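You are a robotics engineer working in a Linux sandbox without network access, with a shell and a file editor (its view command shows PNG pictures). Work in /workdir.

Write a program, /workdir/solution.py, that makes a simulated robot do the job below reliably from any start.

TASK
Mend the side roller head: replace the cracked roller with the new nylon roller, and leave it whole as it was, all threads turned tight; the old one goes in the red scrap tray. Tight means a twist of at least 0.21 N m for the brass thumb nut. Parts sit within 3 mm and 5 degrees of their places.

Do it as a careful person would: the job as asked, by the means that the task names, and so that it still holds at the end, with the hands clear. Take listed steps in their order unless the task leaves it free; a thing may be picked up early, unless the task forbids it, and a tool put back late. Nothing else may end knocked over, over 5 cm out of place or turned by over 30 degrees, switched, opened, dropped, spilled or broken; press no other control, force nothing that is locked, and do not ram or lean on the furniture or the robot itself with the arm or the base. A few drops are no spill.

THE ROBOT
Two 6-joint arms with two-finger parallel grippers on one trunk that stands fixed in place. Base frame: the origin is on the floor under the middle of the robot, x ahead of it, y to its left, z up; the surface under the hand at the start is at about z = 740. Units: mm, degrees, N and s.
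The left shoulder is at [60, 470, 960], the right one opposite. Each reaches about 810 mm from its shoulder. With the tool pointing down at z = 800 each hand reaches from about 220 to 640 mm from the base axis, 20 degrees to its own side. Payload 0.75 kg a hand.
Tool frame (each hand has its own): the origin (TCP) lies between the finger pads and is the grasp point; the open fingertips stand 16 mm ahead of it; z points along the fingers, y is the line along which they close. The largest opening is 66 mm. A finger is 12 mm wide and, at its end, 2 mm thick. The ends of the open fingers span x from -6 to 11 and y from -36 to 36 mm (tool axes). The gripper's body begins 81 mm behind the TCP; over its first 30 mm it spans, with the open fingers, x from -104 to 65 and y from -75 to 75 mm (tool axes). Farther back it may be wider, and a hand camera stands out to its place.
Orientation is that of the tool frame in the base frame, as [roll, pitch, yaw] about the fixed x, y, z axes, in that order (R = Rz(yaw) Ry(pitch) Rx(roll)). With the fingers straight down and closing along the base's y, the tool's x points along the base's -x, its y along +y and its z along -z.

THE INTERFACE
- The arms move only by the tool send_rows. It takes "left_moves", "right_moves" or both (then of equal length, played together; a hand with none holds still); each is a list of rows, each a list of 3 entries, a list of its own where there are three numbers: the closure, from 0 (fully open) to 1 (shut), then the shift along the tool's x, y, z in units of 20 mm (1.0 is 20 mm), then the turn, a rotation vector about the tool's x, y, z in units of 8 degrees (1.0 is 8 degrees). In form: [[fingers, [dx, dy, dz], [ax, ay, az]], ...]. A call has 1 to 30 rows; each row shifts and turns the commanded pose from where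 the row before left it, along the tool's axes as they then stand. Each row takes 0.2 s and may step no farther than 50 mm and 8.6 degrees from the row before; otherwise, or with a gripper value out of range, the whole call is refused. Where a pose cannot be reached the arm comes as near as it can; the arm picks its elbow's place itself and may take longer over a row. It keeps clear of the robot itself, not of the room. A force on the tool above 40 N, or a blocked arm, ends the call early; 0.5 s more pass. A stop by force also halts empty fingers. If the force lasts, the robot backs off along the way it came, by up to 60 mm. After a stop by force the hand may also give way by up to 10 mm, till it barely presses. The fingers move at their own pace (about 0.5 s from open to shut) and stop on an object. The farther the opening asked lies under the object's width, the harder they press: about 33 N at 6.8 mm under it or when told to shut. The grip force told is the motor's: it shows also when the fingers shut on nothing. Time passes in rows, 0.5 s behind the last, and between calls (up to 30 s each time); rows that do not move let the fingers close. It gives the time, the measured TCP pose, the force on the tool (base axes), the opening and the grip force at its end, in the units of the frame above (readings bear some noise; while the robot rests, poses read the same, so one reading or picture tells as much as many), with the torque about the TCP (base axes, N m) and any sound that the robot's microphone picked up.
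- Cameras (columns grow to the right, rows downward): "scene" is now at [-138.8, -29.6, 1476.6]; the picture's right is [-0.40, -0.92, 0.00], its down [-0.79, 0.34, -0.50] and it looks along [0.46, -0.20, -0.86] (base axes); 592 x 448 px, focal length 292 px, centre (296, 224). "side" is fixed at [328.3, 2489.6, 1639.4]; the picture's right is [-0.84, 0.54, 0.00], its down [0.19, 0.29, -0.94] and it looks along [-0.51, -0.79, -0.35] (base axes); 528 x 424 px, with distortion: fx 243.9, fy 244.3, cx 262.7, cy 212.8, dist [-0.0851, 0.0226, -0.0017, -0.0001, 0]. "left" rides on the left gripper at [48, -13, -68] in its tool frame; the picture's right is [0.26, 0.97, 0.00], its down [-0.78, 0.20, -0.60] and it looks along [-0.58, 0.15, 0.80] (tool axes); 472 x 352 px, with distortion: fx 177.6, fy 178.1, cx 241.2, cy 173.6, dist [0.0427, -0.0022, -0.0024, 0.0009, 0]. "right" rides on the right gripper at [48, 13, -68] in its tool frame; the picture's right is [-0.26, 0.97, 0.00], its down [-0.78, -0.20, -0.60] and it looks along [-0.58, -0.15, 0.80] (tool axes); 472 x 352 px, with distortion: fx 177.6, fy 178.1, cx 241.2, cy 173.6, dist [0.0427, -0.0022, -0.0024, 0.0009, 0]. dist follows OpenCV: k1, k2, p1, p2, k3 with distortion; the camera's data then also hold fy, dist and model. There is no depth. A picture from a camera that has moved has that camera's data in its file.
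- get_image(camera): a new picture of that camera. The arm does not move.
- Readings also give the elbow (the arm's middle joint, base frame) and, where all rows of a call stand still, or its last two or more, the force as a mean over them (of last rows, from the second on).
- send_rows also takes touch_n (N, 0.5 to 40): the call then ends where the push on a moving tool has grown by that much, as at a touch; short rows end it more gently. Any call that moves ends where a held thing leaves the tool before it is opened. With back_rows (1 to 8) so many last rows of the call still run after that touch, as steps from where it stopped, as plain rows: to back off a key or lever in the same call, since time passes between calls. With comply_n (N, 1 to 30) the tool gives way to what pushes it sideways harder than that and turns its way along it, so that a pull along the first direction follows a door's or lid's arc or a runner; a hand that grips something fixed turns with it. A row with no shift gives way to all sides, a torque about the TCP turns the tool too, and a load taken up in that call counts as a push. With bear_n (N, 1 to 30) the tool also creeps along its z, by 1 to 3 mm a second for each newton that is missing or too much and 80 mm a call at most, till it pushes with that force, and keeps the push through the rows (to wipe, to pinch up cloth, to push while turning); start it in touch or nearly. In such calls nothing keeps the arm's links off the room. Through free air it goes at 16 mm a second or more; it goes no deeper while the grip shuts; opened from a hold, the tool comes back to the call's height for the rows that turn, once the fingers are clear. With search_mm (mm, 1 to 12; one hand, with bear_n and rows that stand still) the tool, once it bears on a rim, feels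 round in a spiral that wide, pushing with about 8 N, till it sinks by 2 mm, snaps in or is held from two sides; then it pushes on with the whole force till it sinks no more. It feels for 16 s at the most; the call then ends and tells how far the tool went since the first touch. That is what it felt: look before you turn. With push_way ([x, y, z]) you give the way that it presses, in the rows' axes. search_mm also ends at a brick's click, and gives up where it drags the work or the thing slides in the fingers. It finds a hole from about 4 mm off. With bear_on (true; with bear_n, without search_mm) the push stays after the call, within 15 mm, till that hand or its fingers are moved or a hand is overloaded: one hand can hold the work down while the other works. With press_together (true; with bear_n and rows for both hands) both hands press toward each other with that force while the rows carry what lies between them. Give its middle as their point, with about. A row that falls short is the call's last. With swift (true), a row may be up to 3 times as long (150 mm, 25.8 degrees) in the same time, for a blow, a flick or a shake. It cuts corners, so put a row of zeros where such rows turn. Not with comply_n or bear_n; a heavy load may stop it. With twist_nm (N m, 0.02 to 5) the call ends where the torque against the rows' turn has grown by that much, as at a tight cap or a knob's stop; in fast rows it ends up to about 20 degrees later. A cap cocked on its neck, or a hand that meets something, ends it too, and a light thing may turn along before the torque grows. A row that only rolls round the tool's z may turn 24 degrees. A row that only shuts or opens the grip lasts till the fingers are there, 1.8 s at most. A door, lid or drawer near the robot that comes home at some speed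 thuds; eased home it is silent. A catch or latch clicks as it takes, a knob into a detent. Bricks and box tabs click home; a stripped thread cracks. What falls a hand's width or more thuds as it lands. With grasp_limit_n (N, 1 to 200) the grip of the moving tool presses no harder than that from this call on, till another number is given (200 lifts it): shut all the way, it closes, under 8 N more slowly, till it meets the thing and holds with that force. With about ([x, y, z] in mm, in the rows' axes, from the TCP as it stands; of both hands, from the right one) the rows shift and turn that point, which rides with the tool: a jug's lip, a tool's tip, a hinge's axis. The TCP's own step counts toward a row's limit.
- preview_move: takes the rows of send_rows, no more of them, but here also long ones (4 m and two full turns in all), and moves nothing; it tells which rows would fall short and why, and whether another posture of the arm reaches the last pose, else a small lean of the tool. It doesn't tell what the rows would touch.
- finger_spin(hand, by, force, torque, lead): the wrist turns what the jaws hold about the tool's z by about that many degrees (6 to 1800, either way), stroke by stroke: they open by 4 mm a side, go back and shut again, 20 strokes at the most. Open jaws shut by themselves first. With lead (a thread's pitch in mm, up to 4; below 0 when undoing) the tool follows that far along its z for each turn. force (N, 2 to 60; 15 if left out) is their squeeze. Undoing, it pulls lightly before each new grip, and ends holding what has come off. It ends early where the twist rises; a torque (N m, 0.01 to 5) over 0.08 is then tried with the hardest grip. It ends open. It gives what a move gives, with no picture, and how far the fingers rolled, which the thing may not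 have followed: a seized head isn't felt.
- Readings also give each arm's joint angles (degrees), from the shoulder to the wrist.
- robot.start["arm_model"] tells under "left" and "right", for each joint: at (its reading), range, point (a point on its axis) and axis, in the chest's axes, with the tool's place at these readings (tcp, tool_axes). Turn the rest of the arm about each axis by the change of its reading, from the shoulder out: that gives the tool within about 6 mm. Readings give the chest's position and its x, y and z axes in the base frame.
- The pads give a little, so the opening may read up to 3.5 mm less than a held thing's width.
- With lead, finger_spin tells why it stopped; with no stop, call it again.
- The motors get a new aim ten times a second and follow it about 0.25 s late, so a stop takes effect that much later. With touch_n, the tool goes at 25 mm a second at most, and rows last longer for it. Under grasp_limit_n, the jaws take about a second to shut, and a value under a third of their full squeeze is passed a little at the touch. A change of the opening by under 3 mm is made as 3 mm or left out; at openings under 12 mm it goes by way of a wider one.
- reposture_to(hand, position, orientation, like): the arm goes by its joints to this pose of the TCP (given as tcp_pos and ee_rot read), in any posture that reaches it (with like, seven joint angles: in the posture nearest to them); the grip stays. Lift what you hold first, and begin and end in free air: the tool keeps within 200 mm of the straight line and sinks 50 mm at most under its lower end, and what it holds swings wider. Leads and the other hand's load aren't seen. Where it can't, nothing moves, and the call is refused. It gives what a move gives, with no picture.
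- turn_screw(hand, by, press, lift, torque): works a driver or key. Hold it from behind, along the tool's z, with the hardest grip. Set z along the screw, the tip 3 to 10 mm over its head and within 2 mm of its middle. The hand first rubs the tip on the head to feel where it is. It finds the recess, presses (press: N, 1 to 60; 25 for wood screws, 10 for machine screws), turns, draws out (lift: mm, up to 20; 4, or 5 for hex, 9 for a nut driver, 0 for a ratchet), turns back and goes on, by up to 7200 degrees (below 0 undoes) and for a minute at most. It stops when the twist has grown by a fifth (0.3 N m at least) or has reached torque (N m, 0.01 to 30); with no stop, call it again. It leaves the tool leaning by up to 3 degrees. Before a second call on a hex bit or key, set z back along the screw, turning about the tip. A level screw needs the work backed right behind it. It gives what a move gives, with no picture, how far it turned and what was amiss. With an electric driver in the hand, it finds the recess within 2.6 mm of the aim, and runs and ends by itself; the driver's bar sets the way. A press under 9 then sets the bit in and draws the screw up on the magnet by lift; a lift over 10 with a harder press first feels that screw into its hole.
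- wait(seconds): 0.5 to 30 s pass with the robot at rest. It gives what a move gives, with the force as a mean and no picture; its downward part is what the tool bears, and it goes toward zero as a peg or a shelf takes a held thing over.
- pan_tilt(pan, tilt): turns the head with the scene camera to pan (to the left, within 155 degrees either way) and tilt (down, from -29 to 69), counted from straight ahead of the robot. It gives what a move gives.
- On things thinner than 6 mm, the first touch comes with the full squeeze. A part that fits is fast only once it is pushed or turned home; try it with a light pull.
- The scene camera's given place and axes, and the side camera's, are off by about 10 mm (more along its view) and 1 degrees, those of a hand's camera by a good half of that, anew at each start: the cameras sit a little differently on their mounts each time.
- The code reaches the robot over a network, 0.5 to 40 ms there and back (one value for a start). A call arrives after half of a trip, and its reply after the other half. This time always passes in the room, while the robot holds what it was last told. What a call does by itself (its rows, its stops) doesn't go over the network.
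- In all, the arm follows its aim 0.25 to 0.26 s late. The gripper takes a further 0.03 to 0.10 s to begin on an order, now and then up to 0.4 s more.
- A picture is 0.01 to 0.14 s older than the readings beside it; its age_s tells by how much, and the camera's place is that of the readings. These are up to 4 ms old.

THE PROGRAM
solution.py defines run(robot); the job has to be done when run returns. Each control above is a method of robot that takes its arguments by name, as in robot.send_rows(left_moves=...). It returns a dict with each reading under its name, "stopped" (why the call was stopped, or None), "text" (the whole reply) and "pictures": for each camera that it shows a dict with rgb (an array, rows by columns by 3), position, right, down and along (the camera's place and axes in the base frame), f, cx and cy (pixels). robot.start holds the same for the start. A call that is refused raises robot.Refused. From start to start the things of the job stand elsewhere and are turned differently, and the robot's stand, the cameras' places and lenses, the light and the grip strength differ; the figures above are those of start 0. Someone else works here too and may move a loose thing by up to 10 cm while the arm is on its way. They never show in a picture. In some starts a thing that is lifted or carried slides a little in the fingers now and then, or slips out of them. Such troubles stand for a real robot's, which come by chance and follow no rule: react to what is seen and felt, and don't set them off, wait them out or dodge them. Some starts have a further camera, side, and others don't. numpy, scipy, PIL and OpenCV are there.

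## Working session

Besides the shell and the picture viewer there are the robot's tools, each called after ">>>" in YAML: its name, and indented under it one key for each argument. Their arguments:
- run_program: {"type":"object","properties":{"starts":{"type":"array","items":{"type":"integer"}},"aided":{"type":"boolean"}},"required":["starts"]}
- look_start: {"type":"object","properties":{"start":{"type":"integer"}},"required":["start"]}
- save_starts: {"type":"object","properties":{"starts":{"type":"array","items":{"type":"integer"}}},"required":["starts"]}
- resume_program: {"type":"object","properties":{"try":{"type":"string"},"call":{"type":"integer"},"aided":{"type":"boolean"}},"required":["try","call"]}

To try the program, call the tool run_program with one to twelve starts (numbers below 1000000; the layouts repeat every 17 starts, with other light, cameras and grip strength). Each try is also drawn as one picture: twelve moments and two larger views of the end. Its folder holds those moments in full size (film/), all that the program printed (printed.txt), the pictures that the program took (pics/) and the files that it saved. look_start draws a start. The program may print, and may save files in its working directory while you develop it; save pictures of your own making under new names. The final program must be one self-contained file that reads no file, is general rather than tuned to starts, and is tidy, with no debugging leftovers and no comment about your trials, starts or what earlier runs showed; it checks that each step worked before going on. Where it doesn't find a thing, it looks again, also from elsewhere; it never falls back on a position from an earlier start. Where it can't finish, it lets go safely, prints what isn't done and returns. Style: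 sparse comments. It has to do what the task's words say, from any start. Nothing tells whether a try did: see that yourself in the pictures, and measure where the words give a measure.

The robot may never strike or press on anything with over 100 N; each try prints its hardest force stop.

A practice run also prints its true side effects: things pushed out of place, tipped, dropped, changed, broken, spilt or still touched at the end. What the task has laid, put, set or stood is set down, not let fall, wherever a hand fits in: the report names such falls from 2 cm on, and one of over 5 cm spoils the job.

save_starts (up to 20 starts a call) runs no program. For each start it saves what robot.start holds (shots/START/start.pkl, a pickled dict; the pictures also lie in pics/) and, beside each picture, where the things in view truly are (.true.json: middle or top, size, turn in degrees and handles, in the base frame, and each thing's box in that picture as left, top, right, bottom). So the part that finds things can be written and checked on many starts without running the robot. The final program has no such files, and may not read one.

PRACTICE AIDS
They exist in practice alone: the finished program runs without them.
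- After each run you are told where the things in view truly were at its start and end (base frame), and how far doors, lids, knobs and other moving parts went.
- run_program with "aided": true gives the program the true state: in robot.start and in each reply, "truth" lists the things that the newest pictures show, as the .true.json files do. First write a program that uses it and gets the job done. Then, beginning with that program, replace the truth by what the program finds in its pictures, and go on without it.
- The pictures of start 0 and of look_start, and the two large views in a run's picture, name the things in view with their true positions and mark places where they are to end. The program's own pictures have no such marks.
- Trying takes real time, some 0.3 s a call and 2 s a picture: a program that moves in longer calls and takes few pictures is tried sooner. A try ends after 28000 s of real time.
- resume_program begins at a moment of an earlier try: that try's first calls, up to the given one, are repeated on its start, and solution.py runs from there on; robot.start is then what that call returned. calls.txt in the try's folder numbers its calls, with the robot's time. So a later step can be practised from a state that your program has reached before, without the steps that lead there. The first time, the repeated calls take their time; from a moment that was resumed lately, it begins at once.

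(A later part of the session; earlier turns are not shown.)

```bash
cd /workdir && cat src/a_geo.py src/b_see.py
```

```text
"""Replace the cracked roller of the side roller head.

Units are mm and degrees. Places are kept in the head's frame: its origin lies on the bench under
the middle post, y runs along the row of posts, z points up. The arms read their own pose only
roughly, so each one keeps a model of its errors and corrects it from its hand camera.
"""
from functools import cached_property
from itertools import combinations, product

import cv2
import numpy as np
from scipy.ndimage import map_coordinates

UP = np.array([0., 0., 1.])
BENCH_Z = 740.


class Failed(Exception):
    """A step has not worked."""


# ---------------------------------------------------------------- geometry

def rot(v):
    return cv2.Rodrigues(np.radians(np.array(v, float)))[0]


def rotvec(R):
    s = np.array([R[2, 1] - R[1, 2], R[0, 2] - R[2, 0], R[1, 0] - R[0, 1]]) / 2
    angle = np.arctan2(np.linalg.norm(s), (np.trace(R) - 1) / 2)
    return np.degrees(angle * unit(s) if angle < 3.1 else cv2.Rodrigues(R)[0].ravel())


def frame(R=np.eye(3), p=(0, 0, 0)):
    T = np.eye(4)
    T[:3, :3], T[:3, 3] = R, p
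    return T


def shift(x=0., y=0., z=0.):
    return frame(p=(x, y, z))


def yawed(angle):
    return frame(rot([0, 0, angle]))


def bearing(v):
    return np.degrees(np.arctan2(v[1], v[0]))


def wrapped(angle, period=360):
    return (angle + period / 2) % period - period / 2


def apart(A, B):
    return np.hypot(*(A - B)[:2, 3])


def upright(T):
    return shift(*T[:3, 3]) @ yawed(bearing(T[:, 0]))


def inv(T):
    return frame(T[:3, :3].T, -T[:3, :3].T @ T[:3, 3])


def apply(T, points):
    return np.asarray(points, float) @ T[:3, :3].T + T[:3, 3]


def unit(v):
    return v / np.maximum(np.linalg.norm(v, axis=-1, keepdims=True), 1e-12)


def twist(x):
    return frame(rot(x[3:]), x[:3])


def untwist(T):
    return np.r_[T[:3, 3], rotvec(T[:3, :3])]


def turn_about(point, v):
    R = rot(v)
    return frame(R, point - R @ point)


def gap(A, B):
    """Shift and turn from pose A to pose B, in the axes that both are given in."""
    return np.r_[B[:3, 3] - A[:3, 3], rotvec(B[:3, :3] @ A[:3, :3].T)]


def nudge(T, d):
    return frame(rot(d[3:]) @ T[:3, :3], T[:3, 3] + d[:3])


def from_axes(axes, p):
    U, _, V = np.linalg.svd(np.array(axes, float).T)
    return frame(U @ V, p)


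def tilt(T):
    return np.degrees(np.arccos(np.clip(T[2, 2], -1, 1)))


def spread(*sigmas):
    return np.diag(np.square(np.array(sigmas, float)))


# ---------------------------------------------------------------- shapes

def circle(r, z):
    a = np.linspace(0, 2 * np.pi, int(np.clip(np.pi * r, 20, 72)), endpoint=False)
    return np.c_[r * np.cos(a), r * np.sin(a), z + 0 * a], np.c_[-np.sin(a), np.cos(a), 0 * a]


class Box:
    def __init__(self, lo, hi, holes=()):
        self.lo, self.hi, self.holes = np.array(lo, float), np.array(hi, float), holes
        self.profile = np.array([(hi[0], lo[2]), (hi[0], hi[2])], float)

    def outline(self, eye):
        """Points and tangents of the edges that face the eye."""
        points, tangents = [], []
        for x, r in self.holes:
            p, t = circle(r, self.hi[2] * (eye[2] > 0))
            points.append(p + [x, 0, 0])
            tangents.append(t)
        for a in range(3):
            b, c = (a + 1) % 3, (a + 2) % 3
            n = max(1, int((self.hi[a] - self.lo[a]) / 3))
            for pb, sb in ((self.lo[b], -1), (self.hi[b], 1)):
                for pc, sc in ((self.lo[c], -1), (self.hi[c], 1)):
                    if (eye[b] - pb) * sb > 0 or (eye[c] - pc) * sc > 0:
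                        p = np.empty((n, 3))
                        p[:, a] = self.lo[a] + (np.arange(n) + .5) / n * (self.hi[a] - self.lo[a])
                        p[:, b], p[:, c] = pb, pc
                        points.append(p)
                        tangents.append(np.tile(np.eye(3)[a], (n, 1)))
        return np.vstack(points), np.vstack(tangents)

    def hit(self, eye, rays, shrink):
        """Distance at which each ray enters the shape."""
        rays = np.where(abs(rays) < 1e-9, 1e-9, rays)
        a, b = (self.lo + shrink - eye) / rays, (self.hi - shrink - eye) / rays
        near, far = np.minimum(a, b).max(1), np.maximum(a, b).min(1)
        return np.where((near < far) & (near > 0), near, np.inf)

    def distance(self, points):
        return np.linalg.norm(points - np.clip(points, self.lo, self.hi), axis=1)


class Lathe:
    """A turned shape: its profile of (r, z) from the foot up, and the circles that show as edges."""

    def __init__(self, profile, circles):
        self.profile, self.circles = np.array(profile, float), circles
        r, height = self.profile.max(0)
        self.lo, self.hi = np.array([-r, -r, 0]), np.array([r, r, height])
        self.bands = [(a, b) for a, b in zip(self.profile, self.profile[1:]) if b[1] > a[1]]

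    def outline(self, eye):
        parts = [circle(r, z) for r, z in self.circles]
        for (a, b), (c, d) in zip([(np.zeros(2), self.profile[0])] + self.bands, self.bands):
            if np.allclose(b, c) and tuple(b) not in self.circles:
                p, t = circle(*b)
                out = unit(p * [1, 1, 0])
                faces = [((out * e[1] - UP * e[0]) * (eye - p)).sum(1) > 0 for e in (b - a, d - c)]
                parts.append((p[faces[0] != faces[1]], t[faces[0] != faces[1]]))
        far, way = np.hypot(eye[0], eye[1]), np.arctan2(eye[1], eye[0])
        for a, b in self.bands:
            e = unit(b - a)
            cos = (e[1] * a[0] - e[0] * (a[1] - eye[2])) / (e[1] * far + 1e-9)
            if abs(cos) < 1:
                n = max(1, int(np.linalg.norm(b - a) / 2))
                r, z = (a + (np.arange(n)[:, None] + .5) / n * (b - a)).T
                for angle in (way + np.arccos(cos), way - np.arccos(cos)):
                    out = np.array([np.cos(angle), np.sin(angle), 0])
                    parts.append((r[:, None] * out + z[:, None] * UP, np.tile(e[0] * out + e[1] * UP, (n, 1))))
        return np.vstack([p for p, _ in parts]), np.vstack([t for _, t in parts])

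    def hit(self, eye, rays, shrink):
        best = np.full(len(rays), np.inf)
        dz = np.where(abs(rays[:, 2]) < 1e-6, 1e-6, rays[:, 2])
        for a, b in self.bands:
            k = (b[0] - a[0]) / (b[1] - a[1])
            r = a[0] - shrink + k * (eye[2] - a[1])
            ends = [(z - eye[2]) / dz for z in (a[1] + shrink * (k == 0), b[1] - shrink * (k == 0))]
            t0, t1 = np.minimum(*ends), np.maximum(*ends)
            A = rays[:, 0] ** 2 + rays[:, 1] ** 2 - (k * dz) ** 2 + 1e-12
            B = rays[:, :2] @ eye[:2] - r * k * dz
            C = eye[:2] @ eye[:2] - r * r
            root = (-B - np.sqrt(np.maximum(B * B - A * C, 0))) / A
            through_wall = np.where((B * B > A * C) & (root >= t0) & (root <= t1), root, np.inf)
            t = np.where(A * t0 * t0 + 2 * B * t0 + C < 0, t0, through_wall)
            best = np.minimum(best, np.where(t > 0, t, np.inf))
        return best

    def distance(self, points):
        out = np.hypot(points[:, 0], points[:, 1]) - self.hi[0]
        return np.hypot(np.maximum(out, 0), points[:, 2] - np.clip(points[:, 2], 0, self.hi[2]))


def lying(shape, angle):
    """The pose of a shape tipped over by the angle: its middle above the origin, its lowest point at z = 0."""
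    R = rot([0, angle, 0])
    return frame(R, [-R[0, 2] * shape.hi[2] / 2, 0, (shape.profile @ [abs(R[2, 0]), -R[2, 2]]).max()])


def middle(shape, pose):
    return apply(pose, (shape.lo + shape.hi) / 2)


def clearance(points, bodies):
    return min(shape.distance(apply(inv(pose), points)).min() for shape, pose in bodies)


POSTS = {-85: 119, 0: 105, 85: 119}
BASE = Box((-42, -130, 0), (42, 130, 16))
BAR = Box((-110, -14, 0), (110, 14, 12), [(x, 4.6) for x in POSTS])
NUT = Lathe([(7, 0), (7, 5), (14.6, 5), (14.6, 16)], [(4.3, 0), (14.6, 5), (14.6, 16), (4.3, 16)])
STEEL = Lathe([(19.2, 0), (19.2, 16), (22.9, 16), (22.9, 28)], [(8, 0), (19.2, 0), (22.9, 16), (22.9, 28), (8, 28)])
NYLON = Lathe([(28, 0), (28, 12), (26.9, 15), (24.4, 20), (21.8, 25), (20.6, 30), (20, 35), (19.6, 40)],
              [(8, 0), (28, 0), (19.6, 40), (8, 40)])
AXLES = [(Lathe([(14, 16), (14, 24), (7.5, 24), (7.5, 91.5), (6, 93), (4, 93), (4, top - 1.6), (2.8, top - .4)],
                [(14, 24), (2.8, top - .4)]), shift(0, y)) for y, top in POSTS.items()]


# ---------------------------------------------------------------- pictures

def finger_edges(width):
    """The straight edges of both fingers in the tool frame: [finger, edge, end, xyz]."""
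    inner, outer = np.array([-1.65, -.07, 16]), np.array([8.05, 1.99, 16])
    a, b = np.array([-.372, .103, -1]), np.array([.197, .433, -1])
    edges = np.array([(inner + 45 * a, inner + 1.5 * a), ((-.2, -.06, 16), (6.6, 0, 16)),
                      (outer + 1.5 * b, outer + 22 * b)]) + [0, width / 2, 0]
    return np.array([edges * [1, -1, 1], edges])


class View:
    def __init__(self, picture, width):
        self.rgb, self.width = picture['rgb'], width
        self.read = from_axes([picture[k] for k in ('right', 'down', 'along')], picture['position'])
        self.focal = np.array([picture['f'], picture.get('fy', picture['f'])])
        self.centre = np.array([picture['cx'], picture['cy']])
        self.lens = np.array(picture.get('dist', np.zeros(5)), float)
        self.image = cv2.GaussianBlur(self.rgb.astype(np.float32), (0, 0), .7)
        soft = cv2.GaussianBlur(self.image, (0, 0), 1.2)
        self.gx, self.gy = cv2.Sobel(soft, -1, 1, 0) / 8, cv2.Sobel(soft, -1, 0, 1) / 8
        self.size = np.array(self.rgb.shape[1::-1])
        self.hidden = np.zeros(self.rgb.shape[:2], bool)

    def distort(self, x):
        k1, k2, p1, p2, k3 = self.lens
        a, b = x[..., 0], x[..., 1]
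        r2 = np.minimum(a * a + b * b, 6)
        g = 1 + r2 * (k1 + r2 * (k2 + r2 * k3))
        return np.stack([a * g + 2 * p1 * a * b + p2 * (r2 + 2 * a * a),
                         b * g + 2 * p2 * a * b + p1 * (r2 + 2 * b * b)], -1)

    def pixels(self, points):
        return self.distort(points[..., :2] / np.maximum(points[..., 2:], 1e-3)) * self.focal + self.centre

    def rays(self, uv):
        x = goal = (np.asarray(uv, float) - self.centre) / self.focal
        for _ in range(8):
            x = x + goal - self.distort(x)
        return unit(np.concatenate([x, np.ones_like(x[..., :1])], -1))

    def colours(self, uv):
        return np.stack([map_coordinates(self.image[..., c], [uv[..., 1], uv[..., 0]], order=1, mode='nearest')
                         for c in range(3)], -1)

    def index(self, uv):
        u = np.clip(np.round(uv), 0, self.size - 1).astype(int)
        return u[..., 1], u[..., 0]

    def inside(self, uv):
        return ((uv > 3) & (uv < self.size - 4)).all(-1)

    def shows(self, uv):
        return self.inside(uv) & ~self.hidden[self.index(uv)]

    def hide_fingers(self, mount):
        mask = np.zeros(self.hidden.shape, np.uint8)
        t = np.linspace(0, 1, 20)[:, None]
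        for side, ((a1, a0), _, (b0, b1)) in zip((-1, 1), finger_edges(self.width)):
            rim = np.vstack([b0 + (2.6 - 2.675 * t) * (b1 - b0), a0 + (1.735 * t - .035) * (a1 - a0)])
            uv = self.pixels(apply(inv(mount), rim))
            far = [uv[-1] + 3 * (uv[-1] - uv[-6]), [uv[0, 0] + side * 900, 1500], uv[0] + 8 * (uv[0] - uv[6])]
            cv2.fillPoly(mask, [np.clip(np.vstack([uv, far]), -5000, 5000).round().astype(np.int32)], 1)
        self.hidden = cv2.dilate(mask, np.ones((7, 7), np.uint8)) > 0

    def hide_edges(self, uv):
        mask = np.zeros(self.hidden.shape, np.uint8)
        mask[self.index(uv)] = 1
        self.hidden |= cv2.dilate(mask, np.ones((5, 5), np.uint8)) > 0

    def edges_near(self, uv, normals, reach):
        """Offset along each normal to the likeliest edge, and that edge's strength."""
        s = np.arange(-reach - 1.5, reach + 1.51, .5)
        line = self.colours(uv[:, None] + s[:, None] * normals[:, None])
        d, s = np.linalg.norm(line[:, 2:] - line[:, :-2], axis=2), s[2:-2]
        peaks = (d[:, 1:-1] >= d[:, :-2]) & (d[:, 1:-1] > d[:, 2:])
        score = np.where(peaks, np.sqrt(d[:, 1:-1]) * np.exp(-.5 * (s / reach) ** 2), 0)
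        i, j = np.arange(len(uv)), score.argmax(1)
        a, b, c = d[i, j], d[i, j + 1], d[i, j + 2]
        fine = .25 * np.clip((a - c) / np.minimum(a - 2 * b + c, -1e-6), -1, 1)
        return s[j] + fine, np.where(peaks.any(1), b, 0)

    def best_slide(self, uv, normals, reach):
        """The shift of an outline, in pixels, that lays it best on the picture's edges, and how well."""
        steps = np.arange(-reach, reach + 1, 2)
        slides = np.stack(np.meshgrid(steps, steps), -1).reshape(-1, 2)
        keep = slice(None, None, 1 + len(uv) // 150)
        at, nx, ny = self.index(uv[keep] + slides[:, None]), normals[keep, :1], normals[keep, 1:]
        gx, gy = self.gx[at], self.gy[at]
        across, along = np.linalg.norm(gx * nx + gy * ny, axis=2), np.linalg.norm(gx * ny - gy * nx, axis=2)
        score = (np.clip(across - along, 0, 5) * ~self.hidden[at]).mean(1)
        return slides[score.argmax()], score.max()

    def on_plane(self, T, uv, z):
        """Where the pixels' rays meet the height z of a frame whose pose in the camera is T."""
        eye, rays = inv(T)[:3, 3], self.rays(uv) @ T[:3, :3]
        return eye + rays * (z - eye[2]) / np.minimum(rays[..., 2:], -1e-3)

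    def blobs(self, test, least):
        """The pixels of each patch whose colour passes the test, largest first."""
        mask = test(*self.image.transpose(2, 0, 1) + 5) & ~self.hidden
        n, labels, stats, _ = cv2.connectedComponentsWithStats(mask.astype(np.uint8))
        large = sorted((i for i in range(1, n) if stats[i, 4] >= least), key=lambda i: -stats[i, 4])
        return [np.argwhere(labels == i)[:, ::-1] for i in large]

    @cached_property
    def specks(self):
        """The middles of the small spots that are darker than a whole ring around them."""
        light, found = self.image.mean(2) + 10, False
        for r in (3, 5, 8, 13):
            ring = cv2.circle(np.zeros((2 * r + 1, 2 * r + 1), np.uint8), (r, r), r, 1)
            found = found | (cv2.blur(light, (r // 4 * 2 + 1,) * 2) < .88 * cv2.erode(light, ring))
        return cv2.connectedComponentsWithStats((found & ~self.hidden).astype(np.uint8))[3][1:]

    def holes_seen(self, T, covers):
        """For each hole of the bar, at pose T, that is in plain view: whether it shows as a speck."""
        points = apply(T, [(x, 0, BAR.hi[2] * (inv(T)[2, 3] > 0)) for x in POSTS])
        plain = (points[:, 2] > 20) & (abs(unit(points) @ T[:3, 2]) > .3) & self.shows(self.pixels(points))
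        points = points[plain & ~covered(points, covers)]
        near = np.linalg.norm(self.pixels(points)[:, None] - self.specks, axis=2).min(1, initial=99)
        return near < 1.5 + 3 * self.focal[0] / points[:, 2]


def silhouette(T, bodies):
    """Points and tangents, in the camera, of the edges that bodies (shape, pose) in frame T show."""
    placed = [(shape, T @ pose) for shape, pose in bodies]
    lines = [(shape.outline(inv(pose)[:3, 3]), pose) for shape, pose in placed]
    edges = np.vstack([np.c_[apply(pose, p), t @ pose[:3, :3].T] for (p, t), pose in lines])
    return edges[~covered(edges[:, :3], placed)]


def outline(view, T, bodies, covers=()):
    """The bodies' edge points that the picture shows, with their pixels and normals.

    Covers (shape, pose in the camera) only hide."""
    edges = silhouette(T, bodies)
    points = edges[:, :3]
    keep = (points[:, 2] > .45 * np.linalg.norm(points, axis=1)) & view.shows(view.pixels(points))
    points, tangents = np.hsplit(edges[keep & ~covered(points, covers)], 2)
    uv = view.pixels(points)
    t = unit(view.pixels(points + .05 * tangents) - uv)
    return apply(inv(T), points), uv, np.c_[-t[:, 1], t[:, 0]]


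def covered(points, placed):
    far, hidden = np.linalg.norm(points, axis=1), np.zeros(len(points), bool)
    for shape, pose in placed:
        hidden |= shape.hit(inv(pose)[:3, 3], unit(points) @ pose[:3, :3], .3) < far - .3
    return hidden


def slopes(view, T, points, normals):
    """How far each edge point moves along its normal for a unit twist of its frame."""
    uv = view.pixels(apply(T, points))
    return np.stack([((view.pixels(apply(T @ twist(d), points)) - uv) * normals).sum(1) * 100
                     for d in np.eye(6) / 100], 1)


class Fit:
    """A pose fitted to a picture's edges, from a guess T whose own twist has covariance cov."""

    def __init__(self, view, T, cov, bodies, covers=(), slide=0, reaches=(6, 4, 3, 2, 2)):
        self.x, self.T, self.cov, self.quality, self.count = np.zeros(6), T, cov, 0., 0
        self.uv = self.agrees = None
        prior = np.linalg.inv(cov)
        for reach in ((0,) if slide else ()) + reaches:
            points, uv, normals = outline(view, self.T, bodies, covers)
            if len(uv) < 25:
                self.quality = 0.
                return
            if reach:
                offset, strength = view.edges_near(uv, normals, reach)
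            else:
                offset, strength = normals @ view.best_slide(uv, normals, slide)[0], np.full(len(uv), 15.)
            J, step, scale = slopes(view, self.T, points, normals), np.zeros(6), reach or 6
            for n in range(8):
                miss = (offset - J @ step) / (scale / (4 if n > 1 else 2)) if reach else 0
                weight = np.clip(strength / 15, 0, 1) / (1 + miss ** 2) ** 2 / (scale / 2) ** 2
                info = J.T @ (J * weight[:, None]) + prior
                step = np.linalg.solve(info, J.T @ (weight * offset) - prior @ self.x)
            self.T = self.T @ twist(step)
            self.x = untwist(inv(T) @ self.T)
        self.cov, self.count = np.linalg.inv(info), len(uv)
        self.uv, self.agrees = uv, (abs(offset - J @ step) < .8) & (strength > 5)
        self.quality, self.evidence = self.agrees.mean(), (self.agrees * np.minimum(strength, 60) - 5).sum()
        self.surprise = np.sqrt(self.x @ prior @ self.x)


def find_mount(views, given):
    """The camera's true pose in the tool frame, from the dark fingers at several openings."""
    t = np.linspace(0, 1, 25)[:, None, None, None]

    def edge_points(view, mount):
        edges = finger_edges(view.width)
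        points = edges[:, :, 0] + t * (edges[:, :, 1] - edges[:, :, 0])
        uv = view.pixels(apply(inv(mount), points))
        d = unit(uv[-1] - uv[0]) * [[[1]], [[-1]]]
        normals = np.broadcast_to(np.stack([-d[..., 1], d[..., 0]], -1), uv.shape)
        keep = view.inside(uv)
        keep[np.arange(25) % 4 > 0, :, 1] = False
        return points[keep], uv[keep], normals[keep]

    grid = np.mgrid[-12:12.1:1.2, -12:12.1:1.2, -18:22:2.5].reshape(3, -1).T
    score = 0
    for view in views:
        points, _, normals = edge_points(view, given)
        uv = view.pixels(apply(inv(given), points) - grid[:, None])
        light = np.log(view.image.mean(2) + 15)
        score += np.clip(light[view.index(uv + 3 * normals)] - light[view.index(uv - 3 * normals)], 0, .5).mean(1)
    mount = given @ frame(p=grid[score.argmax()])
    for reach in (6, 4, 3, 2, 2):
        J, offset, strength = [], [], []
        for view in views:
            points, uv, normals = edge_points(view, mount)
            o, s = view.edges_near(uv, normals, reach)
            at = uv + o[:, None] * normals
            outward = view.colours(at + 1.5 * normals).sum(1) > view.colours(at - 1.5 * normals).sum(1)
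            J.append(slopes(view, inv(mount), points, normals))
            offset.append(o)
            strength.append(s * outward)
        J, offset, strength, step = np.vstack(J), np.concatenate(offset), np.concatenate(strength), np.zeros(6)
        for _ in range(10):
            weight = np.clip(strength / 25, 0, 1) / (1 + ((offset - J @ step) / (reach / 4)) ** 2) ** 2
            step = np.linalg.solve(J.T @ (J * weight[:, None]) + .05 * np.eye(6), J.T @ (weight * offset))
        mount = inv(twist(step)) @ mount
    return twist([0, .15, 0, 0, -.25, .12]) @ mount, np.mean((abs(offset - J @ step) < .5) & (strength > 5))


def tints(view, uv):
    """The colours inside an outline, against the picture's cast and the brightness around the outline."""
    hull = cv2.convexHull(uv.astype(np.float32))[:, 0]
    centre = (hull.max(0) + hull.min(0)) / 2
    cast = np.median(view.image[~view.hidden], 0) + 5
    around = np.median(view.colours(hull + 7 * unit(hull - centre))) + 5
    inside = np.vstack([centre + share * (hull - centre) for share in (.55, .7, .85)])
    return (view.colours(inside) + 5) / (cast / cast.mean() * around)


def distinct(shape, scored):
    """The best of the scored poses, one for each place."""
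    best = []
    for _, pose in sorted(scored, key=lambda entry: -entry[0]):
        if all(np.linalg.norm(middle(shape, pose - other)) > 15 for other in best):
            best.append(pose)
    return best


def sweep(view, T, shape, nodes, covers):
    """The likeliest poses of a shape: its outline is slid over the picture around each of the nodes."""
    found = []
    for node in nodes:
        point = middle(shape, node)
        seen = apply(T, point)
        if seen[2] < .5 * np.linalg.norm(seen) or not view.shows(view.pixels(seen)):
            continue
        bodies = [(shape, shift())]
        _, uv, normals = outline(view, T @ node, bodies, covers)
        if len(uv) > .4 * len(silhouette(T @ node, bodies)):
            slide, score = view.best_slide(uv, normals, int(30 * view.focal[0] / seen[2]) + 1)
            found.append((score, shift(*view.on_plane(T, view.pixels(seen) + slide, point[2]) - point) @ node))
    return distinct(shape, found)[:16]
```

```bash
cd /workdir && cat src/c_arm.py
```

```text
# ---------------------------------------------------------------- arms

JOINTS = [0, 1, 3, 4, 5, 6]
FRICTION = np.array([.08, .5, .2, .1, .1, .1])
OFFSETS = (1.2, 1.5, 2.5, 3, 3, 2)
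WOBBLE = (.7, .7, .7, .2, .2, .15)
SPAN = 594.
PLAY = spread(*np.ones(6), *np.zeros(12))
STILL = np.zeros(6)


def pointing(lean):
    """The tool's turn in an upright frame: down, with its back leaning toward that frame's x."""
    return frame(rot([0, lean, 0]) @ rot([180, 0, 0]))


def lean_in(held):
    """The tool's lean in the frame of a part that has this pose in the tool."""
    return np.degrees(np.arctan2(-held[0, 2], -held[2, 2]))


class Arm:
    """One arm. Poses that go in and out are those of the true tool, in the head's frame."""

    def __init__(self, robot, side):
        self.robot, self.side = robot, side
        start, model = robot.start, robot.start['arm_model'][side]
        self.chest = from_axes(start['chest axes'], start['chest position'])
        self.axes = unit(np.array(model['axis'])[JOINTS])
        self.points, self.zero, self.limits = (np.array(model[k])[JOINTS] for k in ('point', 'at', 'range'))
        self.tool = from_axes(model['tool_axes'], model['tcp'])
        self.closure, self.lag = 0., np.zeros(6)
        self.load = self.held = self.pinch = self.taken_at = self.tried = None
        self.head, self.errors = shift(z=BENCH_Z), np.zeros(12)
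        self.cov = spread(*OFFSETS, *WOBBLE, 1e-3, 1e-3, 3, .3, .3, 1e-3)
        self.note(start)
        self.seen_at = self.q
        self.given = self.mount = inv(self.kinematics(self.q)[0]) @ View(start['pictures'][side], 0).read

    def note(self, reply):
        self.reply, side = reply, self.side
        r, p, y = reply[side + '_ee_rot']
        read = frame(rot([0, 0, y]) @ rot([0, p, 0]) @ rot([r, 0, 0]), reply[side + '_tcp_pos'])
        self.q = self.solve(read, np.array(reply[side + '_joint angles'])[JOINTS])
        self.width = reply[side + '_width']

    def kinematics(self, q):
        T, axes, points = self.chest, [], []
        for axis, point, angle in zip(self.axes, self.points, q - self.zero):
            axes.append(T[:3, :3] @ axis)
            points.append(apply(T, point))
            T = T @ turn_about(point, axis * angle)
        T, axes = T @ self.tool, np.array(axes)
        return T, np.vstack([np.radians(np.cross(axes, T[:3, 3] - points)).T, axes.T])

    def solve(self, goal, q):
        for _ in range(30):
            T, J = self.kinematics(q)
            d = gap(T, goal)
            if abs(d).max() < .005:
                break
            step = np.linalg.solve(J.T @ J + 1e-4 * np.eye(6), J.T @ d)
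            q = q + step / max(1, abs(step).max() / 15)
        return q

    def pose(self, q=None, errors=None):
        errors = self.errors if errors is None else errors
        return inv(self.head) @ nudge(self.kinematics((self.q if q is None else q) + errors[:6])[0], errors[6:])

    def joints(self, pose, near):
        q = self.solve(nudge(self.head @ pose, -self.errors[6:]), near + self.errors[:6]) - self.errors[:6]
        inside = (q > self.limits[:, 0]).all() and (q < self.limits[:, 1]).all()
        if not inside or abs(gap(self.pose(q), pose)).max() > .5:
            raise Failed(f'the {self.side} arm does not reach {pose[:3, 3].round()}')
        return q

    def shoulder(self):
        return apply(inv(self.head) @ self.chest, self.points[1])

    def stretch(self, pose):
        wrist = apply(inv(self.tool), self.points[4])
        return np.linalg.norm(apply(pose, wrist) - self.shoulder())

    def suits(self, pose):
        """Whether the arm takes the pose with its elbow and wrist well bent and no joint near its stop."""
        if not 265 < self.stretch(pose) <= SPAN:
            return False
        try:
            q = self.joints(pose, self.zero * [1, 1, 1, 0, 1, 0])
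        except Failed:
            return False
        return q[1] < 65 and abs(q[3]) < 95 and 25 < q[4] < 118 and abs(q[5]) < 160

    def within_reach(self, pose):
        """The pose, shifted toward the shoulder or away from it as far as the arm's length demands."""
        step = 3 * unit((self.shoulder() - pose[:3, 3])[:2])
        for _ in range(150):
            stretch = self.stretch(pose)
            if 255 < stretch < SPAN - 5:
                break
            pose = shift(*step * np.sign(stretch - 400)) @ pose
        return pose

    def facing(self, point):
        """An upright frame at the point whose x axis points to the shoulder."""
        return shift(*point) @ yawed(bearing(self.shoulder() - point))

    def vantage(self, point, distance, lean=20):
        return self.within_reach(self.facing(point) @ pointing(lean) @ shift(z=-distance))

    def lean_for(self, part, pose, height):
        """The least lean with which the arm holds the part at that height over the pose."""
        above = shift(z=height - pose[2, 3]) @ pose
        return next((lean for lean in range(46) if self.stretch(above @ part.grasp(lean)) <= SPAN), 90)

    # ---- seeing

    def look(self):
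        view = View(self.robot.get_image(camera=self.side)['pictures'][self.side], self.width)
        view.q = self.q = self.solve(view.read @ inv(self.given), self.q)
        view.hide_fingers(self.mount)
        return view

    def camera(self, view, errors=None):
        return self.pose(view.q, errors) @ self.mount

    def expect(self, view):
        """Let the local part of the error model fade; give the head's pose in the camera and its slopes."""
        keep = np.exp(-np.linalg.norm((view.q - self.seen_at) / (12, 12, 20, 30, 30, 80)))
        fade = np.r_[np.ones(6), np.full(6, keep), np.ones(6)]
        self.errors, self.cov, self.seen_at = self.errors * fade[:12], self.cov * np.outer(fade, fade), view.q
        self.cov[6:12, 6:12] += spread(*WOBBLE) * (1 - keep ** 2 * .9)
        camera = self.camera(view)
        A = [untwist(camera @ inv(self.camera(view, self.errors + d))) * 100 for d in np.eye(12) / 100]
        return inv(camera), np.c_[np.array(A).T, np.eye(6)]

    def learn(self, x, cov, A):
        """Take in that the head shows twisted by x from where it was expected, with covariance cov."""
        S = A @ self.cov @ A.T
        gain = self.cov @ A.T @ np.linalg.inv(S)
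        step = gain @ x
        self.errors, self.head = self.errors + step[:12], self.head @ twist(step[12:])
        self.cov = self.cov - gain @ (S - cov) @ gain.T

    def anchor(self, view, T):
        """Take the head to stand where this picture has it, at pose T in the camera."""
        found = upright(self.camera(view) @ T)
        self.head = self.head @ shift(z=-found[2, 3]) @ found
        self.cov[12:, 12:] += spread(40, 40, 0, 0, 0, 10)
        expected, A = self.expect(view)
        self.learn(untwist(inv(expected) @ T), spread(2, 2, 3, .7, .7, .5), A)

    # ---- moving

    def rows(self, rows, **options):
        """Send rows of (shift, turn) in the tool's axes. True if the move was stopped early."""
        moves = [[self.closure, (np.array(d[:3]) / 20).tolist(), (np.array(d[3:]) / 8).tolist()] for d in rows]
        for i in range(0, len(moves), 30):
            self.note(self.robot.send_rows(**{self.side + '_moves': moves[i:i + 30]}, **options))
            stopped = ''.join(str(why or '') for key, why in self.reply.items() if key.startswith('stopped'))
            if stopped:
                self.lag = np.zeros(6)
            if 'left the tool' in stopped or self.load and self.width < self.pinch - 7:
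                raise Failed(f'a part has slipped in the {self.side} hand')
            if stopped:
                return True
        return False

    def steps(self, aims):
        """The rows that lead from the first set of joint angles through the others."""
        poses, rows = [self.kinematics(q)[0] for q in aims], []
        for before, after in zip(poses, poses[1:]):
            d = untwist(inv(before) @ after)
            n = int(max(np.linalg.norm(d[:3]) / 49, np.linalg.norm(d[3:]) / 8.5)) + 1
            rows += [np.r_[d[:3] @ rot(d[3:] * i / n), d[3:]] / n for i in range(n)]
        return rows

    def follow(self, poses, lead=5, origin=None, first=(), **options):
        """Run through the poses, one a row, leading each joint by its friction. True if stopped early.

        With an origin the rows count from there and take no notice of the readings."""
        q, lag = self.q if origin is None else self.joints(origin, self.q), self.lag
        aims = [q + lag]
        for pose in poses:
            before, q = q, self.joints(pose, q)
            lag = np.clip(lag + (q - before) * lead, -FRICTION, FRICTION)
            aims.append(q + lag)
        if self.rows(list(first) + self.steps(aims), **options):
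            return True
        behind = aims[-1] - self.q
        behind[1] += (behind[2] - lag[2]) / 2
        stuck = (abs(aims[-1] - aims[0]) < 3 * FRICTION) & (origin is None)
        self.lag = np.where(stuck, np.clip(behind, -FRICTION, FRICTION), lag)
        return False

    def split(self, pose):
        """Position, lean and roll of a pose. The roll counts from where the wrist is in the middle of its range."""
        lean = unit(np.cross(pose[:3, 2], UP)) * tilt(pose @ pointing(0))
        ahead = bearing(self.shoulder() - pose[:3, 3]) % 360
        return np.r_[pose[:3, 3], lean[:2], ahead + wrapped(bearing(rot(-lean) @ pose[:3, 0]) - ahead)]

    def between(self, start, goal, step):
        """Poses in even steps from the start to the goal, both included."""
        a, b = self.split(start), self.split(goal)
        n = int(max(np.linalg.norm((b - a)[:3]) / step, np.linalg.norm((b - a)[3:]) / 7)) + 1
        return [frame(rot([*c[3:5], 0]), c[:3]) @ yawed(c[5]) @ pointing(0) for c in np.linspace(a, b, n + 1)]

    def go(self, *goals, step=25., **options):
        """Move through the goals; the hand leans a little for one that lies just too far. True if stopped early."""
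        poses = [self.pose()]
        for goal in goals:
            while SPAN + 8 < self.stretch(goal) < SPAN + 35:
                goal = turn_about(apply(goal, [0, 0, 10]), self.facing(goal[:3, 3])[:3, 1] / 2) @ goal
            poses += self.between(poses[-1], goal, step)[1:]
        return self.follow(poses[1:], **options)

    def tip(self):
        return self.held if self.load else shift(z=16)

    def fine_rates(self, q):
        """Elbow and wrist rates for a unit shift of the tip along x, y and z and a unit turn about the vertical."""
        here = self.pose(q) @ self.tip()
        J = np.array([gap(here, self.pose(q + d) @ self.tip()) * 100 for d in np.eye(6)[2:] / 100]).T
        return np.vstack([np.zeros((2, 4)), np.linalg.inv(J[[0, 1, 2, 5]])])

    def above(self, goal, height):
        """The pose from which a glide ends at the goal with the tool as it should stand."""
        q = self.joints(goal, self.q)
        for _ in range(4):
            q = q + self.fine_rates(q)[:, 2] * height / 4
        return self.pose(q)

    def miss(self, goal):
        return gap(self.pose() @ self.tip(), goal @ self.tip())[[0, 1, 2, 5]]

    def trim(self, way):
        """Shift the tip a little along x, y and z and turn it about the vertical. True if stopped early.

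        Waist and shoulder stick the most, so they keep still: the elbow lowers the hand, the wrist aims it."""
        step = self.fine_rates(self.q) @ way
        return self.rows(self.steps([self.q + self.lag + step * share for share in (0, .4, 1)]))

    def glide(self, goal, short=0.):
        """Come down to the goal, or to so much above it. False if something is in the way."""
        for _ in range(16):
            x, y, z, yaw = self.miss(goal)
            if (-z < short + 1.2 or self.trim([.7 * x, .7 * y, np.clip(z + short, -5, -2), .7 * yaw])
                    or self.reply[self.side + '_ft_force'][2] > 14):
                break
        return -self.miss(goal)[2] < short + 3

    def grip(self, width):
        self.closure = float(np.clip(1 - width / 66, 0, 1))
        self.rows([STILL] * 2)
        return self.width

    def take_on(self, part, held):
        """Count the part as the load. The jaws have centred it and set it square."""
        self.load, self.held = part, shift(held[0, 3], 0, held[2, 3]) @ inv(pointing(lean_in(held)))
        self.pinch, self.taken_at, self.tried, part.on_head = self.width, self.pose(), [], False

    def pinches(self):
        return self.width > 66 * (1 - self.closure) + 4

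    def holds(self, part):
        return part.width - 6 < self.width < 2 * part.shape.hi[1] + 5

    def twist_felt(self):
        return -self.kinematics(self.q)[0][:3, 2] @ self.reply[self.side + '_moment']
```

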